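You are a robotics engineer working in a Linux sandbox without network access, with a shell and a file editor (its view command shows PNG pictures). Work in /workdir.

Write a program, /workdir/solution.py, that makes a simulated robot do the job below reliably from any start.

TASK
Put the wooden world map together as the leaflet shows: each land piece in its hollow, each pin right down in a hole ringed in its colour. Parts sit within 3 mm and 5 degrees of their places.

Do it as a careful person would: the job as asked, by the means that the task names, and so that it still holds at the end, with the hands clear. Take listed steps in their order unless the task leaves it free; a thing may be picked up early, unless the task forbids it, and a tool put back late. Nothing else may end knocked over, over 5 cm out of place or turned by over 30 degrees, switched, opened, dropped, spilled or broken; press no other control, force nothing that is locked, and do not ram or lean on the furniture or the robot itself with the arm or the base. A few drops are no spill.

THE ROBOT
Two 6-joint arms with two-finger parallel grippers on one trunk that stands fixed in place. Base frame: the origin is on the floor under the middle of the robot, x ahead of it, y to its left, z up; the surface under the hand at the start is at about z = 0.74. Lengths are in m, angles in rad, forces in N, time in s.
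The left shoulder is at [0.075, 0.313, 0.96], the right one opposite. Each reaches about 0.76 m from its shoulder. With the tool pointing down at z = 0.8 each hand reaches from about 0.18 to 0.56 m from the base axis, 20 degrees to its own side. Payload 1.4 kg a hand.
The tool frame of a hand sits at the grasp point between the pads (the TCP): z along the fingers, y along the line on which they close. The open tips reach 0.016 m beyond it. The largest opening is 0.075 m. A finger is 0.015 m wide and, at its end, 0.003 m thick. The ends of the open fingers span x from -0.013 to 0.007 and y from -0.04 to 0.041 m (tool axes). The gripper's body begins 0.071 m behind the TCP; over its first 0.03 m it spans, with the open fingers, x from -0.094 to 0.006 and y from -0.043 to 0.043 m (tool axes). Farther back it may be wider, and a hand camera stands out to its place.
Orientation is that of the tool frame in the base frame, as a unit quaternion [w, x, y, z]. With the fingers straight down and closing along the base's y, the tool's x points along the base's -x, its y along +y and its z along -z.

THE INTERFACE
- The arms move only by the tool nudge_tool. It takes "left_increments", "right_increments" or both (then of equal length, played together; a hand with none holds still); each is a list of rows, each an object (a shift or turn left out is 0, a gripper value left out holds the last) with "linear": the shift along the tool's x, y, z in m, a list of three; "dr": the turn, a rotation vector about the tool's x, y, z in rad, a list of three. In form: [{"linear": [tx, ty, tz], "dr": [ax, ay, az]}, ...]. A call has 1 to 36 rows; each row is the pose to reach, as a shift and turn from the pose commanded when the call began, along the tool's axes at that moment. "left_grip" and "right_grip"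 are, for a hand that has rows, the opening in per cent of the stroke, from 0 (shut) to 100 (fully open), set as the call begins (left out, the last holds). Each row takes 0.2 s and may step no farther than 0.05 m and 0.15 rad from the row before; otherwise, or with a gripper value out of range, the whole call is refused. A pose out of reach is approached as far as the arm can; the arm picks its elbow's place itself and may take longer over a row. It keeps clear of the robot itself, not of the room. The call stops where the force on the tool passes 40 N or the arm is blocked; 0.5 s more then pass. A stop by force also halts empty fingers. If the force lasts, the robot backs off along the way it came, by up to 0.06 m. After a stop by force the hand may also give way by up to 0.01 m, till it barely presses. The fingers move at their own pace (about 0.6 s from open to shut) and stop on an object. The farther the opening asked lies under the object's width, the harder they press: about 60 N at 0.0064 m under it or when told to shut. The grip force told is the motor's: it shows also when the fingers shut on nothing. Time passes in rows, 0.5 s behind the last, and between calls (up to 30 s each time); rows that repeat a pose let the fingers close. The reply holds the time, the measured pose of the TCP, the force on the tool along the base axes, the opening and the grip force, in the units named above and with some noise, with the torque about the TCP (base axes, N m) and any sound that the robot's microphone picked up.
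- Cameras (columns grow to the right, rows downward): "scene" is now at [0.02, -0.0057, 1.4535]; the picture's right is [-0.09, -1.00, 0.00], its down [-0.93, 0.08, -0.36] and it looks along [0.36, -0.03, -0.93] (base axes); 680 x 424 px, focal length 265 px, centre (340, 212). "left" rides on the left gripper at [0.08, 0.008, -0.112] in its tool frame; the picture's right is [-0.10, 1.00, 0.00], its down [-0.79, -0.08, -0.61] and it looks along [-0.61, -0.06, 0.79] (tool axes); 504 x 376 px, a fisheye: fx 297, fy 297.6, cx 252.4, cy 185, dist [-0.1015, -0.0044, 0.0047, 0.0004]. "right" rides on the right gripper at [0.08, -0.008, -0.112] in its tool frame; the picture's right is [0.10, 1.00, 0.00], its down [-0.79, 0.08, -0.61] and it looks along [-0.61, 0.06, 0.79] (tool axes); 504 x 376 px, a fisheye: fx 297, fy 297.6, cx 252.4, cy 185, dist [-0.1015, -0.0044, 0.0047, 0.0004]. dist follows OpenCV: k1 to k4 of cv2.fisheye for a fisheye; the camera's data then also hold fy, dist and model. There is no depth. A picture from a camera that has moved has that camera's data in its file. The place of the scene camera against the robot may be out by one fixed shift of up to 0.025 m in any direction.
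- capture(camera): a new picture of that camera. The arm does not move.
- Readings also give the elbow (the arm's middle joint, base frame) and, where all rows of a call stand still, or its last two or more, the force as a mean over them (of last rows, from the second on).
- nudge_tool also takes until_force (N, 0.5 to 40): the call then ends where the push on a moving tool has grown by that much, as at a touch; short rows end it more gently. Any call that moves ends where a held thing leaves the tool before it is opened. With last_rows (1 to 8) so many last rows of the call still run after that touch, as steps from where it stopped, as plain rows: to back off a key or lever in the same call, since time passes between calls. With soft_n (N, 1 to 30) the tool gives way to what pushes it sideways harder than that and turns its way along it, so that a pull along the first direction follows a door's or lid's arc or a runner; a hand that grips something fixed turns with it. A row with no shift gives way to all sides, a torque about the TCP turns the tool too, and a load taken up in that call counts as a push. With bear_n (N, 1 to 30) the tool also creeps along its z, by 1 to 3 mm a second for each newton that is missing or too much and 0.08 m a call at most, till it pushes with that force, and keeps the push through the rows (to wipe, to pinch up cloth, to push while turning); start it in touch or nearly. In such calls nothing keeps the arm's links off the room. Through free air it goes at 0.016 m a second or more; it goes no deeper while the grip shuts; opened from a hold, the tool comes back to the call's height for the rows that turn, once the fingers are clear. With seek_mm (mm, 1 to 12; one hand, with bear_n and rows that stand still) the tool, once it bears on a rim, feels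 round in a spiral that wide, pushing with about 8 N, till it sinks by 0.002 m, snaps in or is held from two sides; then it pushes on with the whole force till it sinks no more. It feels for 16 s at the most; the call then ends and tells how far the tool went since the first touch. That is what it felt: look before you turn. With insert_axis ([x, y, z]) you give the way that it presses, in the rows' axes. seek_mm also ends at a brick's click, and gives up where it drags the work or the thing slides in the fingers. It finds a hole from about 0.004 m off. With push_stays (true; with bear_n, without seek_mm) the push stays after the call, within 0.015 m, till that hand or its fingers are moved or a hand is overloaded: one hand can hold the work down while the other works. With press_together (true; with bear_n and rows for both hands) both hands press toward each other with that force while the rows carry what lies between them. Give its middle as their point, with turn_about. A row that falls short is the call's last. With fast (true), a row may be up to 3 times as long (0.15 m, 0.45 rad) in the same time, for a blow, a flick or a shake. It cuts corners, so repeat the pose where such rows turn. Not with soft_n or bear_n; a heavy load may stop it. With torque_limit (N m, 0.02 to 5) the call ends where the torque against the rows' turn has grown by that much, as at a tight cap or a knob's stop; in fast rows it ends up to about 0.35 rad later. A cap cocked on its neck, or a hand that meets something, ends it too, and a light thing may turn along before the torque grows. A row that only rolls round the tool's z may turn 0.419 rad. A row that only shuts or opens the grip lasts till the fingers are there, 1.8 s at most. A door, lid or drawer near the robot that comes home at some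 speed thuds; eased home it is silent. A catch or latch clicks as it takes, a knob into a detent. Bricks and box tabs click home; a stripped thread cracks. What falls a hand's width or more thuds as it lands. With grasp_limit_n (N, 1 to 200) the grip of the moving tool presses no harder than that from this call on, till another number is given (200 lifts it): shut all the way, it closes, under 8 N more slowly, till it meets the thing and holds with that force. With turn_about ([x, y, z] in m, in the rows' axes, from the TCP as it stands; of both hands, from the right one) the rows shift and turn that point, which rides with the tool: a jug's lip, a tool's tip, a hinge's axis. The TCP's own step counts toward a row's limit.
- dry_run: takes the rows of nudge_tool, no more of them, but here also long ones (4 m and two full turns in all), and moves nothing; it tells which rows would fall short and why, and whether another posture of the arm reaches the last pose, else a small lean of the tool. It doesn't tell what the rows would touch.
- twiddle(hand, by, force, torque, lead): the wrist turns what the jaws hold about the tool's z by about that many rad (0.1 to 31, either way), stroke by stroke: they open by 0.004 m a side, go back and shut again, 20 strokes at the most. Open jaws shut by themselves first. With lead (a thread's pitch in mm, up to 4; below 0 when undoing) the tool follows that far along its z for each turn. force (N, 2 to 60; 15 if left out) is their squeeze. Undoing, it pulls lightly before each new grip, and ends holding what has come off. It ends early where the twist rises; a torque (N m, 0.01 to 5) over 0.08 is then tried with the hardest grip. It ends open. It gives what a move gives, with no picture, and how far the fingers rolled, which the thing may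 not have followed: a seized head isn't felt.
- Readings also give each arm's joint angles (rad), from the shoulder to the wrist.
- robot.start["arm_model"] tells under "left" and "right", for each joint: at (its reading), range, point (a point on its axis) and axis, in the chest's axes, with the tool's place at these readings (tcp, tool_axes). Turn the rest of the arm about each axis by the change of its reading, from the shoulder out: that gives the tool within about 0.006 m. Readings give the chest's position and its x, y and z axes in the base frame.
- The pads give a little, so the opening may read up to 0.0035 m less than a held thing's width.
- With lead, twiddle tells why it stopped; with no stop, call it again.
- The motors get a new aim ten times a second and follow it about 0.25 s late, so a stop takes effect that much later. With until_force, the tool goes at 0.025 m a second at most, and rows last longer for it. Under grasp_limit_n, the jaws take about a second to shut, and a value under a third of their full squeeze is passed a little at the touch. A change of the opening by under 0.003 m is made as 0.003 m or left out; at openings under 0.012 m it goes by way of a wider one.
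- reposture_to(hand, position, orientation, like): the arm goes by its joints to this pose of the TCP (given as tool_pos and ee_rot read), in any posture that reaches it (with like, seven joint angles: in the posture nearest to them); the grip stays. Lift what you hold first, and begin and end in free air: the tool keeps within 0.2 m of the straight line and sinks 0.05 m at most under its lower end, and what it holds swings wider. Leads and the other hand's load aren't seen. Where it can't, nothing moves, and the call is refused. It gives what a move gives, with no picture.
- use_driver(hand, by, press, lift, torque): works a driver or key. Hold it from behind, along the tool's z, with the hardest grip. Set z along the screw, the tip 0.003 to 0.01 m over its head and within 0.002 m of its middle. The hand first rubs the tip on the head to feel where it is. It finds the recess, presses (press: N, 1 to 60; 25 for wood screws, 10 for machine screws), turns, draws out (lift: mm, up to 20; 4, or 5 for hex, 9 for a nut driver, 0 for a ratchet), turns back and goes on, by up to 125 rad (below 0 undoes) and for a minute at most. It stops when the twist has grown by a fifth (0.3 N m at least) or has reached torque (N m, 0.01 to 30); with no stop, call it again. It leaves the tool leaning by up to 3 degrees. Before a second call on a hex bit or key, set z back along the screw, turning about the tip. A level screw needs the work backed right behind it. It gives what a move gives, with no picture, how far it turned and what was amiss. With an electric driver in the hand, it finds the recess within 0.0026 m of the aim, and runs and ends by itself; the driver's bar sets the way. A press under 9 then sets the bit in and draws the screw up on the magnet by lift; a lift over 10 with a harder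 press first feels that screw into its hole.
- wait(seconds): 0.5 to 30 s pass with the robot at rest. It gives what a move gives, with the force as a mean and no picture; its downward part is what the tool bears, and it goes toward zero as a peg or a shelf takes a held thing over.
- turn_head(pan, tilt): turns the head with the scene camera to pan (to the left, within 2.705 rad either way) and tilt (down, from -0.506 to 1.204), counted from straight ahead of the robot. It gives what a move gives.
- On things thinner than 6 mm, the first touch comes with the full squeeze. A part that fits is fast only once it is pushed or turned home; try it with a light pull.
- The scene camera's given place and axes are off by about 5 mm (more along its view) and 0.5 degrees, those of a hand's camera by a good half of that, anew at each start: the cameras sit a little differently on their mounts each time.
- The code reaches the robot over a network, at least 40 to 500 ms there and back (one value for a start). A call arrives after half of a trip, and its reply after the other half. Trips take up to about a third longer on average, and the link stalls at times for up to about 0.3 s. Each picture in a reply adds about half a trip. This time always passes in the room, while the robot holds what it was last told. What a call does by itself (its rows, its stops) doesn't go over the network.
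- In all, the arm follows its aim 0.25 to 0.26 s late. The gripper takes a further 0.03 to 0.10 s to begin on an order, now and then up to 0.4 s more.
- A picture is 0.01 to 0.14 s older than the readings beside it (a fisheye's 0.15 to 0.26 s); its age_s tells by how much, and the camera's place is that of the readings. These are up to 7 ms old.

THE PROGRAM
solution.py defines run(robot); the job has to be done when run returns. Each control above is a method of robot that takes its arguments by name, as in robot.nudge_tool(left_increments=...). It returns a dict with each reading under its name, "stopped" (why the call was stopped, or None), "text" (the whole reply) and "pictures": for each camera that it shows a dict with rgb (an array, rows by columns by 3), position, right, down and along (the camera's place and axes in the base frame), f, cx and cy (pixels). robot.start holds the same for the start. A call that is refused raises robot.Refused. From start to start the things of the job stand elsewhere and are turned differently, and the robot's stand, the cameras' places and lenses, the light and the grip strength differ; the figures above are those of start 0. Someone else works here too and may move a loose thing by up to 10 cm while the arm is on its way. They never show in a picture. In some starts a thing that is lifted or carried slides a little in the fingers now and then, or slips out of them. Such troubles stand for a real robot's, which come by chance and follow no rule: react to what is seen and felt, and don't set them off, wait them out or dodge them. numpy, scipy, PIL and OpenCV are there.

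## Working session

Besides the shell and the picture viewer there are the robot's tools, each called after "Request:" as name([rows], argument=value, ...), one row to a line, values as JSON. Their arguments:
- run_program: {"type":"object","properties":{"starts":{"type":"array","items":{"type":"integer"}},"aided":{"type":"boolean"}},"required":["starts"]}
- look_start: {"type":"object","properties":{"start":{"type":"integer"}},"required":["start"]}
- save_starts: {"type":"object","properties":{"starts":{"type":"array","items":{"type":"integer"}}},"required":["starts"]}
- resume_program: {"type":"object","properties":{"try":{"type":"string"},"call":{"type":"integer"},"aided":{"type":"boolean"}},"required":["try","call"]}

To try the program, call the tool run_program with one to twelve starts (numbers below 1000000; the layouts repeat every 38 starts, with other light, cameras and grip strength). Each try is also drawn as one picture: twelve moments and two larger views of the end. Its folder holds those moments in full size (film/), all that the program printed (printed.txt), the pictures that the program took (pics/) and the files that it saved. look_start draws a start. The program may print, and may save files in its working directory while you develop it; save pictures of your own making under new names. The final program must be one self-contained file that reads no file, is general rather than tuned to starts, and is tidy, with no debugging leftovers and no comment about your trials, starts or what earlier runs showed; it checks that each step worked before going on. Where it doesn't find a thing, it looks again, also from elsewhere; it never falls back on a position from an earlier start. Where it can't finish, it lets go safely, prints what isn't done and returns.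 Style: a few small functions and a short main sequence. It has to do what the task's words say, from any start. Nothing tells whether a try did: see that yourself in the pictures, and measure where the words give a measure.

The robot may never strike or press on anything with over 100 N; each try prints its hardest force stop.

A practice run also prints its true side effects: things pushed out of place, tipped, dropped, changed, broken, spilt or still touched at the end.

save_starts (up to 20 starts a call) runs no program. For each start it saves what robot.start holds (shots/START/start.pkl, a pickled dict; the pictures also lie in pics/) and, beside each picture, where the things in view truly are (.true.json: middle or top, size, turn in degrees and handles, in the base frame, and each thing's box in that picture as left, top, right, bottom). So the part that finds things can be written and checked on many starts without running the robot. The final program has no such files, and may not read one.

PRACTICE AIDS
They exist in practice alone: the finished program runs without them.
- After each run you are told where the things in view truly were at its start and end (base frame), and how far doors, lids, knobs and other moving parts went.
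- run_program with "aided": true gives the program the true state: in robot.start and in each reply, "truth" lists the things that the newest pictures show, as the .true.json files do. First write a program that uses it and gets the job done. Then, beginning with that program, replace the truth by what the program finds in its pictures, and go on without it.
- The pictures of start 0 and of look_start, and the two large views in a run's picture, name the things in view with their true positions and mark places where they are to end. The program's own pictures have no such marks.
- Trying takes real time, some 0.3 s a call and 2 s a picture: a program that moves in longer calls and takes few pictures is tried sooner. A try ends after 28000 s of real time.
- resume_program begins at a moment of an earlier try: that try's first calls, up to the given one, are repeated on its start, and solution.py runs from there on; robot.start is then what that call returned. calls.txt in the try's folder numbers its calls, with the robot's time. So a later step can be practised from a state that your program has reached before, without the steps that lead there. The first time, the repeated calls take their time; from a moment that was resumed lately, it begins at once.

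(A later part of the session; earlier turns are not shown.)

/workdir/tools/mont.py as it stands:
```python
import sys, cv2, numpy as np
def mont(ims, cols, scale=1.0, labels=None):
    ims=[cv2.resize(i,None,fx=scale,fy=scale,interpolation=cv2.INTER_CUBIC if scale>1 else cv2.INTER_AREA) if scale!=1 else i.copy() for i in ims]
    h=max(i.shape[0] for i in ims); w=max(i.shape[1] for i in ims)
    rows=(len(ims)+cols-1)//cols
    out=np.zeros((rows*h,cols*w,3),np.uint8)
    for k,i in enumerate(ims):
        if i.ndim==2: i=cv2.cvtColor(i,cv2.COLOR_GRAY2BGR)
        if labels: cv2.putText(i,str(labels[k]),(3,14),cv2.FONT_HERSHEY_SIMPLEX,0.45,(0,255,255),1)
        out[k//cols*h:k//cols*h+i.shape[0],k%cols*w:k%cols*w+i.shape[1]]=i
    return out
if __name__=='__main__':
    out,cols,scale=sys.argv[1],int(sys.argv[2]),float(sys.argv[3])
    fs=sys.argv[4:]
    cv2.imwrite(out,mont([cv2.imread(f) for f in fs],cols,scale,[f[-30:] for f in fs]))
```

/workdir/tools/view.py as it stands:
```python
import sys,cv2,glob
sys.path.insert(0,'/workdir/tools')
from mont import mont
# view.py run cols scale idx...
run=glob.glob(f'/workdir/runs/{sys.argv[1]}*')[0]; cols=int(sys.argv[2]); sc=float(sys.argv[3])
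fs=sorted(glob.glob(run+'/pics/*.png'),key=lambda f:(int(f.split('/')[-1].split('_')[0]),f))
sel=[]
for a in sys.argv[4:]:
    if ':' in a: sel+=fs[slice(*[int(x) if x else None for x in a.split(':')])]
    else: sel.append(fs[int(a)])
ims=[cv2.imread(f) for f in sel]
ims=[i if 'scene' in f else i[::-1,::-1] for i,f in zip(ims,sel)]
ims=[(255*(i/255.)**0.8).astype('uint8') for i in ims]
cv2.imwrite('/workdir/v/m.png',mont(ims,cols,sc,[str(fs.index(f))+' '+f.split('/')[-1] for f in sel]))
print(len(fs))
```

Request:
run_program(starts=[7,9,20,22,26,34], aided=true)

```text
start 7: the program ran to its end; ended at 586 s after 305 calls; force stops 0; side effects: none; picture: runs/018_start7/film.png
truly, at the start (base frame, m): map board middle [0.374, -0.057, 0.749], turned -94.0 degrees; north america piece middle [0.311, 0.27, 0.756], turned -92.0 degrees; south america piece middle [0.435, 0.315, 0.747], turned -82.0 degrees; greenland piece middle [0.46, 0.23, 0.747], turned -18.0 degrees; africa piece middle [0.44, -0.436, 0.756], turned 77.0 degrees; europe piece middle [0.306, -0.572, 0.747], turned 14.0 degrees; asia piece middle [0.259, -0.423, 0.756], turned -101.0 degrees; australia piece middle [0.564, -0.355, 0.747], turned 0.0 degrees; blue map pin middle [0.566, 0.309, 0.761], turned -103.0 degrees; green map pin middle [0.558, 0.274, 0.761], turned -103.0 degrees; red map pin middle [0.55, 0.239, 0.761], turned -103.0 degrees; yellow map pin middle [0.542, 0.204, 0.761], turned -103.0 degrees; blue map pin middle [0.601, 0.301, 0.761], turned -103.0 degrees; green map pin middle [0.593, 0.266, 0.761], turned -103.0 degrees; red map pin middle [0.585, 0.231, 0.761], turned -103.0 degrees; yellow map pin middle [0.627, 0.199, 0.746], turned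 -94.0 degrees
truly, at the end (base frame, m): map board middle [0.374, -0.057, 0.749], turned -94.0 degrees; north america piece middle [0.424, 0.079, 0.77], turned -94.0 degrees; south america piece middle [0.329, 0.021, 0.761], turned -94.0 degrees; greenland piece middle [0.462, -0.003, 0.761], turned -94.0 degrees; africa piece middle [0.355, -0.069, 0.77], turned -94.0 degrees; europe piece middle [0.431, -0.084, 0.761], turned -94.0 degrees; asia piece middle [0.406, -0.179, 0.77], turned -94.0 degrees; australia piece middle [0.308, -0.204, 0.761], turned -94.0 degrees; red map pin middle [0.548, 0.239, 0.761], turned -103.0 degrees; blue map pin middle [0.599, 0.301, 0.761], turned -103.0 degrees; green map pin middle [0.591, 0.266, 0.761], turned -103.0 degrees; red map pin middle [0.583, 0.231, 0.761], turned -103.0 degrees; yellow map pin middle [0.627, 0.199, 0.746], turned -94.0 degrees; pin holder middle [0.569, 0.253, 0.749], turned -103.0 degrees; map leaflet middle [0.738, 0.003, 0.873], turned -95.0 degrees; notebook middle [0.836, 0.509, 0.746], turned -85.0 degrees
                                                                                                                                                                                                                                                                                                                                                                                                                                                                                                                                                                                                                                                                                                                                                                                                                                                                                                                                                                                                                                                                                                                                                                                                                                                                                                                                              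                                                                                                                                                                                                                                                                                                                                                                                                                                                                                                                                                                                                                                                                                                                                                                                                                                                                                                                                                                                                                                                    
real 937 s, cpu 26 s, setbacks 6 undone ['the green pin of South America', 'the red pin of North America', 'the blue pin of North America', 'the red pin of Europe', 'the yellow pin of Africa']

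start 9: the program ran to its end; ended at 1001 s after 431 calls; force stops 0; side effects: none; picture: runs/018_start9/film.png
truly, at the start (base frame, m): map board middle [0.362, -0.128, 0.749], turned -93.0 degrees; north america piece middle [0.244, 0.255, 0.756], turned -93.0 degrees; south america piece middle [0.333, 0.38, 0.747], turned -101.0 degrees; greenland piece middle [0.405, 0.214, 0.747], turned 130.0 degrees; africa piece middle [0.364, -0.435, 0.756], turned -76.0 degrees; europe piece middle [0.546, -0.539, 0.747], turned -155.0 degrees; asia piece middle [0.229, -0.484, 0.756], turned -92.0 degrees; australia piece middle [0.533, -0.451, 0.747], turned -116.0 degrees; blue map pin middle [0.519, 0.252, 0.761], turned -82.0 degrees; green map pin middle [0.523, 0.216, 0.761], turned -82.0 degrees; yellow map pin middle [0.509, 0.148, 0.746], turned 6.0 degrees; map leaflet middle [0.637, -0.143, 0.873], turned -98.0 degrees; pin holder middle [0.544, 0.201, 0.749], turned -82.0 degrees
truly, at the end (base frame, m): map board middle [0.362, -0.127, 0.749], turned -93.0 degrees; north america piece middle [0.409, 0.009, 0.77], turned -93.0 degrees; south america piece middle [0.316, -0.05, 0.761], turned -93.0 degrees; greenland piece middle [0.448, -0.072, 0.761], turned -93.0 degrees; africa piece middle [0.343, -0.138, 0.77], turned -93.0 degrees; europe piece middle [0.419, -0.153, 0.761], turned -92.0 degrees; asia piece middle [0.304, 0.318, 0.756], turned -152.0 degrees; australia piece middle [0.299, -0.275, 0.761], turned -93.0 degrees; blue map pin middle [0.517, 0.252, 0.761], turned -81.0 degrees; green map pin middle [0.522, 0.216, 0.761], turned -81.0 degrees; red map pin middle [0.527, 0.181, 0.761], turned -81.0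 degrees; yellow map pin middle [0.509, 0.148, 0.746], turned 6.0 degrees; blue map pin middle [0.3, -0.275, 0.771], turned -144.0 degrees; green map pin middle [0.294, 0.33, 0.757], turned 169.0 degrees; red map pin middle [0.563, 0.186, 0.761], turned -81.0 degrees; yellow map pin middle [0.568, 0.151, 0.761], turned -81.0 degrees
                                                                                                                                                                                                                                                                                                                                                                                                                                                                                                                                                                                                                                                                                                                                                                                                                                                                                                                                                                                                                                                                                                                                                                                                                                                                                                                                                                                                                                                                                                                                                                                                                                                                                                                                                                                                                                                                                                                                                                                                                                                                                                                                                 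                                                                                                                                                                                             
real 1248 s, cpu 44 s, setbacks 6 undone ['the green pin of South America', 'the red pin of North America', 'the blue pin of North America', 'the red pin of Europe', 'the yellow pin of Africa', 'the yellow pin of Asia', 'the green pin of Asia']

start 20: the program ran to its end; ended at 910 s after 490 calls; force stops 0; side effects: none; picture: runs/018_start20/film.png
truly, at the start (base frame, m): map board middle [0.396, 0.017, 0.749], turned -91.0 degrees; north america piece middle [0.223, 0.339, 0.756], turned -86.0 degrees; south america piece middle [0.34, 0.5, 0.747], turned -22.0 degrees; greenland piece middle [0.327, 0.336, 0.747], turned -83.0 degrees; africa piece middle [0.502, -0.275, 0.756], turned -78.0 degrees; europe piece middle [0.526, -0.447, 0.747], turned 111.0 degrees; asia piece middle [0.294, -0.371, 0.756], turned -89.0 degrees; australia piece middle [0.643, -0.367, 0.747], turned -100.0 degrees; blue map pin middle [0.564, 0.346, 0.761], turned -84.0 degrees; green map pin middle [0.567, 0.31, 0.761], turned -84.0 degrees; red map pin middle [0.571, 0.274, 0.761], turned -84.0 degrees; yellow map pin middle [0.429, 0.311, 0.746], turned -148.0 degrees; blue map pin middle [0.6, 0.349, 0.761], turned -84.0 degrees; green map pin middle [0.603, 0.313, 0.761], turned -84.0 degrees; red map pin middle [0.607, 0.278, 0.761], turned -84.0 degrees; yellow map pin middle [0.412, 0.375, 0.746], turned -18.0 degrees
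truly, at the end (base frame, m): map board middle [0.397, 0.017, 0.749], turned -91.0 degrees; north america piece middle [0.438, 0.154, 0.77], turned -91.0 degrees; south america piece middle [0.347, 0.092, 0.761], turned -91.0 degrees; greenland piece middle [0.481, 0.075, 0.761], turned -91.0 degrees; africa piece middle [0.378, 0.004, 0.77], turned -90.0 degrees; europe piece middle [0.454, -0.006, 0.761], turned -92.0 degrees; asia piece middle [0.436, -0.103, 0.77], turned -91.0 degrees; australia piece middle [0.337, -0.134, 0.761], turned -91.0 degrees; blue map pin middle [0.432, 0.124, 0.771], turned -41.0 degrees; green map pin middle [0.36, 0.092, 0.771], turned -41.0 degrees; red map pin middle [0.435, 0.156, 0.771], turned -11.0 degrees; yellow map pin middle [0.416, -0.068, 0.771], turned -32.0 degrees; blue map pin middle [0.338, -0.134, 0.771], turned -151.0 degrees; green map pin middle [0.421, -0.106, 0.771], turned -140.0 degrees; red map pin middle [0.455, -0.02, 0.771], turned -121.0 degrees; yellow map pin middle [0.353, -0.007, 0.771], turned -31.0 degrees
                                                                                                                                                                                                                                                                                                                                                                                                                                                                                                                                                                                                                                                                                                                                                                                                                                                                                                                                                                                                                                                                                                                                                                                                                                                                                                                                                     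                                                                                                                                                                                                                                                                                                                                                                                                                                                                                                                                                                                                                                                                                                                                                                                                                                                                                                                                                                                                                                                                                                                                                                                                  
real 1521 s, cpu 34 s, setbacks 1 undone []

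start 22: the program ran to its end; ended at 1108 s after 503 calls; force stops 0; side effects: gr pin yellow1 is still touched; picture: runs/018_start22/film.png
truly, at the start (base frame, m): map board middle [0.311, -0.039, 0.749], turned -92.0 degrees; north america piece middle [0.226, 0.319, 0.756], turned -99.0 degrees; south america piece middle [0.293, 0.461, 0.747], turned 78.0 degrees; greenland piece middle [0.362, 0.283, 0.747], turned 159.0 degrees; africa piece middle [0.375, -0.361, 0.756], turned -81.0 degrees; europe piece middle [0.494, -0.54, 0.747], turned 105.0 degrees; asia piece middle [0.23, -0.451, 0.756], turned -88.0 degrees; australia piece middle [0.581, -0.34, 0.747], turned -102.0 degrees; blue map pin middle [0.465, 0.347, 0.761], turned -100.0 degrees; green map pin middle [0.459, 0.312, 0.761], turned -100.0 degrees; red map pin middle [0.453, 0.276, 0.761], turned -100.0 degrees; yellow map pin middle [0.407, 0.261, 0.746], turned -32.0 degrees; blue map pin middle [0.5, 0.341, 0.761], turned -100.0 degrees; green map pin middle [0.495, 0.306, 0.761], turned -100.0 degrees; red map pin middle [0.489, 0.27, 0.761], turned -100.0 degrees; yellow map pin middle [0.483, 0.235, 0.761], turned -100.0 degrees
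truly, at the end (base frame, m): map board middle [0.312, -0.039, 0.749], turned -92.0 degrees; north america piece middle [0.356, 0.097, 0.77], turned -93.0 degrees; south america piece middle [0.264, 0.038, 0.761], turned -93.0 degrees; greenland piece middle [0.397, 0.017, 0.761], turned -92.0 degrees; africa piece middle [0.292, -0.054, 0.776], turned -92.0 degrees; europe piece middle [0.369, -0.064, 0.761], turned -92.0 degrees; asia piece middle [0.348, -0.161, 0.77], turned -92.0 degrees; australia piece middle [0.249, -0.187, 0.761], turned -92.0 degrees; blue map pin middle [0.25, -0.187, 0.771], turned -172.0 degrees; green map pin middle [0.333, -0.163, 0.771], turned -152.0 degrees; yellow map pin middle [0.27, -0.047, 0.786], turned -20.0 degrees; red map pin middle [0.488, 0.271, 0.761], turned -99.0 degrees; yellow map pin middle [0.329, -0.124, 0.771], turned -42.0 degrees; map leaflet middle [0.632, -0.037, 0.873], turned -104.0 degrees; pin holder middle [0.472, 0.292, 0.749], turned -99.0 degrees
                                                                                                                                                                                                                                                                                                                                                                                                                                                                                                                                                                                                                                                                                                                                                                                                                                                                                                                                                                                                                                                                                                                                                                                                                                                                                                                                                                                                                      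                                                                                                                                                                                                                                                                                                                                                                                                                                                                                                                                                                                                                                                                                                                                                                                                                                                                                                                                                                           
real 1719 s, cpu 38 s, setbacks 6 undone ['the green pin of South America', 'the red pin of North America', 'the blue pin of North America', 'the red pin of Europe', 'the yellow pin of Africa']

start 26: the program ran to its end; ended at 441 s after 259 calls; force stops 0; side effects: gr greenland is still touched; picture: runs/018_start26/film.png
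truly, at the start (base frame, m): map board middle [0.312, -0.169, 0.749], turned -89.0 degrees; north america piece middle [0.204, 0.166, 0.756], turned -83.0 degrees; south america piece middle [0.225, 0.302, 0.747], turned 68.0 degrees; greenland piece middle [0.429, 0.116, 0.747], turned -82.0 degrees; africa piece middle [0.389, -0.469, 0.756], turned -90.0 degrees; europe piece middle [0.402, -0.616, 0.747], turned -35.0 degrees; asia piece middle [0.221, -0.523, 0.756], turned -96.0 degrees; australia piece middle [0.511, -0.443, 0.747], turned 175.0 degrees; blue map pin middle [0.393, 0.183, 0.746], turned 57.0 degrees; green map pin middle [0.5, 0.205, 0.761], turned -75.0 degrees; red map pin middle [0.51, 0.171, 0.761], turned -75.0 degrees; yellow map pin middle [0.519, 0.136, 0.761], turned -75.0 degrees; blue map pin middle [0.526, 0.25, 0.761], turned -75.0 degrees; green map pin middle [0.535, 0.215, 0.761], turned -75.0 degrees; red map pin middle [0.545, 0.18, 0.761], turned -75.0 degrees; yellow map pin middle [0.554, 0.145, 0.761], turned -75.0 degrees
truly, at the end (base frame, m): map board middle [0.312, -0.17, 0.749], turned -89.0 degrees; north america piece middle [0.204, 0.166, 0.756], turned -83.0 degrees; south america piece middle [0.225, 0.302, 0.747], turned 68.0 degrees; greenland piece middle [0.402, -0.106, 0.765], turned -91.0 degrees; africa piece middle [0.389, -0.469, 0.756], turned -90.0 degrees; europe piece middle [0.402, -0.616, 0.747], turned -35.0 degrees; asia piece middle [0.221, -0.523, 0.756], turned -96.0 degrees; australia piece middle [0.511, -0.443, 0.747], turned 175.0 degrees; blue map pin middle [0.393, 0.183, 0.746], turned 57.0 degrees; green map pin middle [0.5, 0.205, 0.761], turned -75.0 degrees; red map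 pin middle [0.51, 0.171, 0.761], turned -75.0 degrees; yellow map pin middle [0.519, 0.136, 0.761], turned -75.0 degrees; blue map pin middle [0.526, 0.25, 0.761], turned -75.0 degrees; green map pin middle [0.535, 0.215, 0.761], turned -75.0 degrees; red map pin middle [0.545, 0.18, 0.761], turned -75.0 degrees; yellow map pin middle [0.554, 0.145, 0.761], turned -75.0 degrees
                                                                                                                                                                                                                                                                                                                                                                                                                                                                                                                                                                                                                                                                                                                                                                                                                                                                                                                                                                                                                                                                                                                                                                                                                                                                                                                                                                                                                                                                                                                                                                                                                                                                                                                                                                                                                                                                                                                                                                                                                                                                                                  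                                                                                                                        
real 557 s, cpu 24 s, setbacks 6 undone ['Greenland', 'South America', 'North America', 'Australia', 'Europe', 'Africa', 'Asia', 'the green pin of South America', 'the red pin of North America', 'the blue pin of North America', 'the blue pin of Australia', 'the red pin of Europe', 'the yellow pin of Africa', 'the yellow pin of Asia', 'the green pin of Asia']

start 34: the program ran to its end; ended at 973 s after 513 calls; force stops 0; side effects: none; picture: runs/018_start34/film.png
truly, at the start (base frame, m): map board middle [0.44, -0.128, 0.749], turned -91.0 degrees; north america piece middle [0.357, 0.211, 0.756], turned -88.0 degrees; south america piece middle [0.484, 0.324, 0.747], turned -3.0 degrees; greenland piece middle [0.49, 0.222, 0.747], turned 103.0 degrees; africa piece middle [0.422, -0.429, 0.756], turned -84.0 degrees; europe piece middle [0.39, -0.593, 0.747], turned 177.0 degrees; asia piece middle [0.273, -0.516, 0.756], turned -93.0 degrees; australia piece middle [0.485, -0.547, 0.747], turned -167.0 degrees; blue map pin middle [0.593, 0.246, 0.761], turned -96.0 degrees; green map pin middle [0.589, 0.21, 0.761], turned -96.0 degrees; red map pin middle [0.585, 0.174, 0.761], turned -96.0 degrees; yellow map pin middle [0.581, 0.138, 0.761], turned -96.0 degrees; blue map pin middle [0.629, 0.242, 0.761], turned -96.0 degrees; green map pin middle [0.625, 0.206, 0.761], turned -96.0 degrees
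truly, at the end (base frame, m): map board middle [0.439, -0.128, 0.749], turned -91.0 degrees; north america piece middle [0.483, 0.009, 0.77], turned -92.0 degrees; south america piece middle [0.391, -0.052, 0.761], turned -91.0 degrees; greenland piece middle [0.524, -0.07, 0.761], turned -90.0 degrees; africa piece middle [0.421, -0.14, 0.77], turned -91.0 degrees; europe piece middle [0.497, -0.151, 0.761], turned -92.0 degrees; asia piece middle [0.477, -0.249, 0.77], turned -92.0 degrees; australia piece middle [0.38, -0.278, 0.761], turned -91.0 degrees; blue map pin middle [0.381, -0.279, 0.771], turned -152.0 degrees; green map pin middle [0.463, -0.252, 0.771], turned -141.0 degrees; yellow map pin middle [0.458, -0.213, 0.771], turned -131.0 degrees; blue map pin middle [0.477, -0.021, 0.771], turned -132.0 degrees; green map pin middle [0.404, -0.052, 0.771], turned -141.0 degrees; red map pin middle [0.479, 0.011, 0.771], turned -111.0 degrees; yellow map pin middle [0.395, -0.151, 0.771], turned -30.0 degrees
                                                                                                                                                                                                                                                                                                                                                                                                                                                                                                                                                                                                                                                                                                                                                                                                                                                                                                                                                                                                                                                                                                                                                                                                                                                                                                                                                                                                              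                                                                                                                                                                                                                                                                                                                                                                                                                                                                                                                                                                                                                                                                                                                                                                                                                                                                                                                                                                                                                                                                                                                                         
real 1686 s, cpu 42 s, setbacks 1 undone []
```

```bash
cd /workdir && cat > tools/sb.sh <<'E'
for d in /workdir/runs/$1*; do echo "== $(basename $d)"; grep -n "SETBACK\|Traceback\|Error\|STOPPED\|SOUND\|Looking again\|REFUSED" $d/printed.txt | grep -v "row 36" | cut -c1-170; done
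E
bash tools/sb.sh 018; grep "CHECK.*pin" runs/018_start34/printed.txt | tail -9 | cut -c1-150;  grep "CHECK.*pin" runs/018_start20/printed.txt | tail -8 | cut -c1-150
```

```text
== 018_start20
419:   [361 p137 t664] SETBACK the fingers of the left hand don't get down
== 018_start22
184:   [183 p77 t418] SETBACK the Australia doesn't go into the hollow
446:   [384 p146 t820] SETBACK the hole in Africa is no longer where it was
476:   [412 p152 t887] SETBACK the hole in Africa is no longer where it was
502:   [435 p157 t948] SETBACK the hole in Africa is no longer where it was
526:   [457] STOPPED stopped in row 4 (left hand): the held thing left the tool; the commanded pose is now the measured one
527:   [457 p161 t1006] SETBACK the left arm stopped: stopped in row 4 (left hand): the held thing left the tool; the commanded pose is now the measured one
580:   [503 p172 t1107] SETBACK the hole in Africa is no longer where it was
== 018_start26
60:   [83 p36 t191] SETBACK the Greenland doesn't sit right in the hollow
94:   [117 p49 t238] SETBACK the Greenland doesn't sit right in the hollow
125:   [147 p61 t278] SETBACK the Greenland doesn't sit right in the hollow
156:   [179 p73 t322] SETBACK the Greenland doesn't sit right in the hollow
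190:   [213 p86 t368] SETBACK the Greenland doesn't sit right in the hollow
248:   [259 p106 t441] SETBACK the Greenland doesn't go into the hollow
== 018_start34
523:   [378 p139 t725] SETBACK the yellow pin is no longer where it was
== 018_start7
346:   [290 p114 t565] SETBACK no way to take the yellow pin to its place
365:   [293 p115 t569] SETBACK no way to take the yellow pin to its place
384:   [296 p116 t573] SETBACK no way to take the yellow pin to its place
403:   [299 p117 t577] SETBACK no way to take the yellow pin to its place
421:   [302 p118 t581] SETBACK no way to take the yellow pin to its place
440:   [305 p119 t585] SETBACK no way to take the yellow pin to its place
== 018_start9
127:   [144 p58 t328] SETBACK the Europe is no longer where it was
268:   [258 p101 t559] SETBACK the hole in Asia is no longer where it was
471:   [340 p129 t764] SETBACK the green pin is no longer where it was
612:   [383 p148 t876] SETBACK the green pin is no longer where it was
684:   [407 p158 t939] SETBACK the green pin is no longer where it was
756:   [431 p168 t1001] SETBACK the green pin is no longer where it was
   [474 p173 t883] CHECK red pin [ 0.06  0.07 -0.36] [-0.09 -0.56  0.02] top -0.4 T[0.479, 0.011] [0.756, 0.786] t0
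   [481 p175 t904] CHECK green pin [-0.11  0.15 -1.88] [ 0.32 -0.24  0.02] top -1.9 T[0.404, -0.052] [0.756, 0.786] t0
   [494 p180 t932] CHECK blue pin [ 0.15  0.14 -0.73] [-0.45 -0.75 -0.01] top -0.7 T[0.477, -0.021] [0.756, 0.786] t1
   [494 p180 t932] CHECK red pin [-0.02 -0.02 -0.46] [0.45 0.37 0.01] top -0.5 T[0.479, 0.011] [0.756, 0.786] t0
   [498 p181 t947] CHECK blue pin [-0.01 -0.22 -1.05] [-0.03  1.17 -0.  ] top -1.0 T[0.381, -0.279] [0.756, 0.786] t1
   [508 p186 t961] CHECK red pin [-0.04  0.15 -1.06] [-0.25  2.    0.12] top -1.1 T[0.497, -0.166] [0.756, 0.786] t1
   [510 p187 t964] CHECK yellow pin [-0.04 -0.13 -4.73] [-1.01  2.82  0.14] top -4.7 T[0.395, -0.151] [0.756, 0.787] t4
   [512 p188 t966] CHECK green pin [-0.02 -0.2  -1.47] [-0.05  1.11  0.01] top -1.5 T[0.463, -0.252] [0.756, 0.786] t1
   [512 p188 t966] CHECK yellow pin [ 0.11 -0.24 -0.83] [-1.46  2.65  0.06] top -0.8 T[0.458, -0.213] [0.756, 0.786] t1
   [461 p173 t811] CHECK green pin [ 0.13  0.26 -1.33] [-0.7  -1.57  0.01] top -1.3 T[0.36, 0.092] [0.756, 0.786] t0
   [463 p174 t814] CHECK blue pin [ 0.01  0.05 -1.7 ] [-0.56 -0.8  -0.02] top -1.7 T[0.432, 0.124] [0.756, 0.786] t0
   [463 p174 t814] CHECK red pin [-0.04 -0.07 -1.05] [-0.02 -0.41  0.01] top -1.1 T[0.435, 0.156] [0.756, 0.786] t0
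   [466 p175 t828] CHECK blue pin [-0.15  0.25 -0.36] [ 0.51 -0.85 -0.02] top -0.4 T[0.338, -0.134] [0.756, 0.786] t0
   [480 p180 t868] CHECK red pin [-0.22  0.37 -0.91] [ 0.64 -0.95  0.05] top -0.9 T[0.455, -0.02] [0.756, 0.786] t0
   [485 p181 t886] CHECK yellow pin [-0.2  -0.09 -1.46] [-2.02 -1.15 -0.18] top -1.5 T[0.353, -0.007] [0.756, 0.786] t0
   [489 p182 t902] CHECK green pin [-0.09  0.12 -0.57] [-1.13  2.08  0.18] top -0.6 T[0.421, -0.106] [0.756, 0.786] t0
   [489 p182 t902] CHECK yellow pin [-0.16  0.1  -0.95] [-1.72  1.33  0.14] top -1.0 T[0.416, -0.068] [0.756, 0.786] t1
```

```bash
cd /workdir && sed -n '18,100p' runs/018_start26/printed.txt | grep -v "candidate" | cut -c1-160 | head -64; python tools/view.py 018_start26 4 0.7 26:34
```

```text
   [50 p23 t132]   streaks [ 0.65 27.92]
   [50 p23 t132] BRING Greenland hollow cpu 16
   [52 p24 t135] plan Greenland right to hollow [ 0.39 -0.12] cost 0.83 hold 130 lean 0.30
   [56 p25 t153]   refresh Greenland 0.90 [ 2.09  0.99  1.65 -1.14  3.4   4.72] 
   [57 p25 t154] at [1.43 0.5  0.06 6.76 2.37 5.81] [0.9 1.  0.7]
   [58 p26 t154]   refresh Greenland 0.93 [-0.23 -0.15 -0.33 -3.    4.61  1.17] 
   [60 p26 t157] at [-0.95  0.34 -0.92  4.36 -2.39 -0.4 ] [0.6 0.8 0.1]
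   [61 p26 t158] width 43.9 42.5
   [62 p27 t158]   refresh Greenland 0.96 [-0.44  0.06 -0.74  7.37  4.79 -5.57] 
   [65 p28 t165]   refresh Greenland 0.96 [ 0.44 -0.76  0.6   3.96 -3.88 -3.24] 
   [65 p28 t165]   refresh board 0.95 [-0.08 -0.64 -0.09 -4.77  2.83  0.21] 
   [67 p29 t167]   refresh Greenland 1.00 [ 0.03  0.35 -0.28 -5.75 -4.81 -2.22] 
   [67 p29 t167]   refresh board 0.95 [-0.42 -0.19 -0.35  0.92  1.1  -1.04] 
   [67 p29 t167] INSERT Greenland [ 1.51 -0.81  8.85] [-1.74 -2.83 -8.16] [0.2 1.3 1. ] T[0.396, -0.108] [0.763, 0.778] t1
   [69 p30 t170]   refresh Greenland 1.00 [-0.24  0.08 -0.19 -6.41  5.09  7.72] 
   [69 p30 t170]   refresh board 0.95 [-0.34 -0.53 -0.52 -2.45 -2.33  1.8 ] 
   [69 p30 t170] INSERT Greenland [ 1.9  -0.21  4.28] [ 4.24  7.42 10.07] [-0.8 -0.1  7.6] T[0.396, -0.108] [0.759, 0.774] t0
   [71 p31 t174]   refresh Greenland 1.00 [ 0.18  0.26  0.13 11.74 -4.42 -8.05] 
   [71 p31 t174]   refresh board 0.95 [-0.35  0.01  0.57  1.72  0.56  0.84] 
   [71 p31 t174] INSERT Greenland [-0.07 -0.9  -0.66] [ 16.73   0.81 -11.49] [-0.8 -1.3  3.6] T[0.394, -0.109] [0.754, 0.768] t0
   [75 p32 t179]   refresh board 0.95 [ 0.53  0.83  0.03 -1.48 -0.05 -1.05] 
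   [75 p32 t179]   refresh Greenland 0.99 [ 2.13 -2.01  1.85  9.24 -5.   -3.44] 
   [75 p32 t179] CHECK Greenland [-2.03 -2.13  1.89] [ 9.24 -5.   -3.44] top 2.1 T[0.394, -0.109] [0.754, 0.768] t0
   [77 p33 t182]   refresh board 0.98 [-0.41 -0.75  0.27  0.58  0.04  4.08] 
   [77 p33 t182]   refresh Greenland 0.99 [  1.64  -1.74   3.01  10.76 -10.39  -3.26] 
   [77 p33 t182] CHECK Greenland [-1.73 -1.64  3.05] [ 10.76 -10.39  -3.26] top 3.5 T[0.394, -0.109] [0.754, 0.768] t0
   [81 p35 t187]   refresh board 0.98 [-1.53 -0.72  0.64 -2.39  1.17  4.14] 
   [81 p35 t187]   refresh Greenland 0.99 [ 1.56 -1.64  2.79 14.51 -5.03 -1.28] 
   [81 p35 t187] CHECK Greenland [-1.63 -1.56  2.85] [14.51 -5.03 -1.28] top 3.2 T[0.394, -0.109] [0.754, 0.768] t0
   [83 p36 t191]   refresh board 0.99 [ 1.15  2.71 -0.23 11.87 -0.99 -0.66] 
   [83 p36 t191]   refresh Greenland 0.99 [  2.51   0.11   3.12  12.37 -21.83   7.95] 
   [83 p36 t191] CHECK Greenland [ 0.07 -2.48  3.14] [ 12.37 -21.83   7.95] top 3.9 T[0.394, -0.109] [0.754, 0.768] t0
   [83 p36 t191] SETBACK the Greenland doesn't sit right in the hollow
   [86 p37 t197] plan Greenland right to hollow [ 0.39 -0.12] cost 0.28 hold 128 lean 0.02
   [88 p38 t199]   refresh Greenland 0.96 [-1.01  1.14 -5.91 20.1  22.29 13.07] 
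   [89 p38 t201] at [-1.51 -0.38 -2.29  4.23 -6.05  0.47] [ 0.4  0.4 -0.2]
   [90 p39 t201]   refresh Greenland 0.89 [-1.38  1.78 -3.37 22.56 12.63  7.24] 
   [94 p39 t206] at [-1.02 -0.28 -3.34  1.41 -1.38  1.03] [-0.2  0.5  5.6]
   [95 p39 t207] width 43.9 42.9
   [96 p40 t207]   refresh Greenland 0.85 [ -2.18   0.6    0.22  17.55   5.61 -10.72] 
   [99 p41 t212]   refresh Greenland 0.83 [  1.49  -0.14  -0.34 -36.34 -14.27   1.3 ] 
   [99 p41 t212]   refresh board 0.97 [ -0.08  -1.73  -0.03 -10.01   0.38  -3.8 ] 
   [101 p42 t214]   refresh Greenland 1.00 [  0.85  -0.68   1.32  -3.61 -22.09 -17.59] 
   [101 p42 t214]   refresh board 0.96 [-1.27 -0.44 -0.07  1.42  0.16  1.03] 
   [101 p42 t214] INSERT Greenland [-1.06 -3.6   7.43] [ -8.14 -25.74 -17.96] [1.2 0.4 0.2] T[0.392, -0.112] [0.762, 0.78] t3
   [103 p43 t217]   refresh Greenland 0.98 [  0.74  -0.95   1.48  -7.18 -13.71 -11.01] 
   [103 p43 t217]   refresh board 0.97 [-0.05  0.13 -0.68 -1.49  0.13 -0.43] 
   [103 p43 t217] INSERT Greenland [3.22 0.24 4.38] [  0.47 -17.34  -3.59] [-0.8  0.1  3.2] T[0.397, -0.107] [0.759, 0.774] t2
   [105 p44 t220]   refresh Greenland 0.98 [ 0.36 -0.41  0.59 -7.1  -6.02 -4.1 ] 
   [105 p44 t220]   refresh board 0.95 [-0.68 -0.01  0.18  0.78  0.42  1.1 ] 
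   [105 p44 t220] INSERT Greenland [ 0.02 -0.74 -0.03] [ -2.24 -12.26   5.68] [-0.6 -0.6  3.1] T[0.394, -0.108] [0.754, 0.769] t1
   [109 p45 t226]   refresh board 0.97 [ 1.79  0.46  1.01 -1.7  -2.54 -1.11] 
   [109 p45 t226]   refresh Greenland 0.95 [  1.65  -1.08   2.4   26.39 -29.21   8.81] 
   [109 p45 t226] CHECK Greenland [-1.09 -1.6   2.48] [ 26.39 -29.21   8.81] top 3.6 T[0.394, -0.108] [0.754, 0.768] t0
   [111 p46 t228]   refresh board 0.99 [-0.54 -0.58 -0.18  0.01  0.55  3.22] 
   [111 p46 t228]   refresh Greenland 0.99 [ 0.97 -1.13  2.77 16.92 -9.85 19.86] 
   [111 p46 t228] CHECK Greenland [-1.13 -0.88  2.83] [16.92 -9.85 19.86] top 3.3 T[0.394, -0.108] [0.754, 0.768] t0
   [115 p48 t234]   refresh board 0.98 [-1.75 -0.1   0.1   0.03  0.12  5.1 ] 
   [115 p48 t234]   refresh Greenland 0.99 [  1.16  -1.29   3.1   18.75 -13.9   16.96] 
   [115 p48 t234] CHECK Greenland [-1.3  -1.09  3.17] [ 18.75 -13.9   16.96] top 3.8 T[0.394, -0.108] [0.754, 0.768] t0
   [117 p49 t238]   refresh board 0.99 [ 0.67  2.12  0.35  9.27  3.65 -0.12] 
   [117 p49 t238]   refresh Greenland 0.99 [ 1.47  0.43  2.47  5.26 -9.85 28.7 ] 
   [117 p49 t238] CHECK Greenland [ 0.38 -1.38  2.47] [ 5.26 -9.85 28.7 ] top 2.8 T[0.394, -0.108] [0.754, 0.768] t0
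   [117 p49 t238] SETBACK the Greenland doesn't sit right in the hollow
107
```

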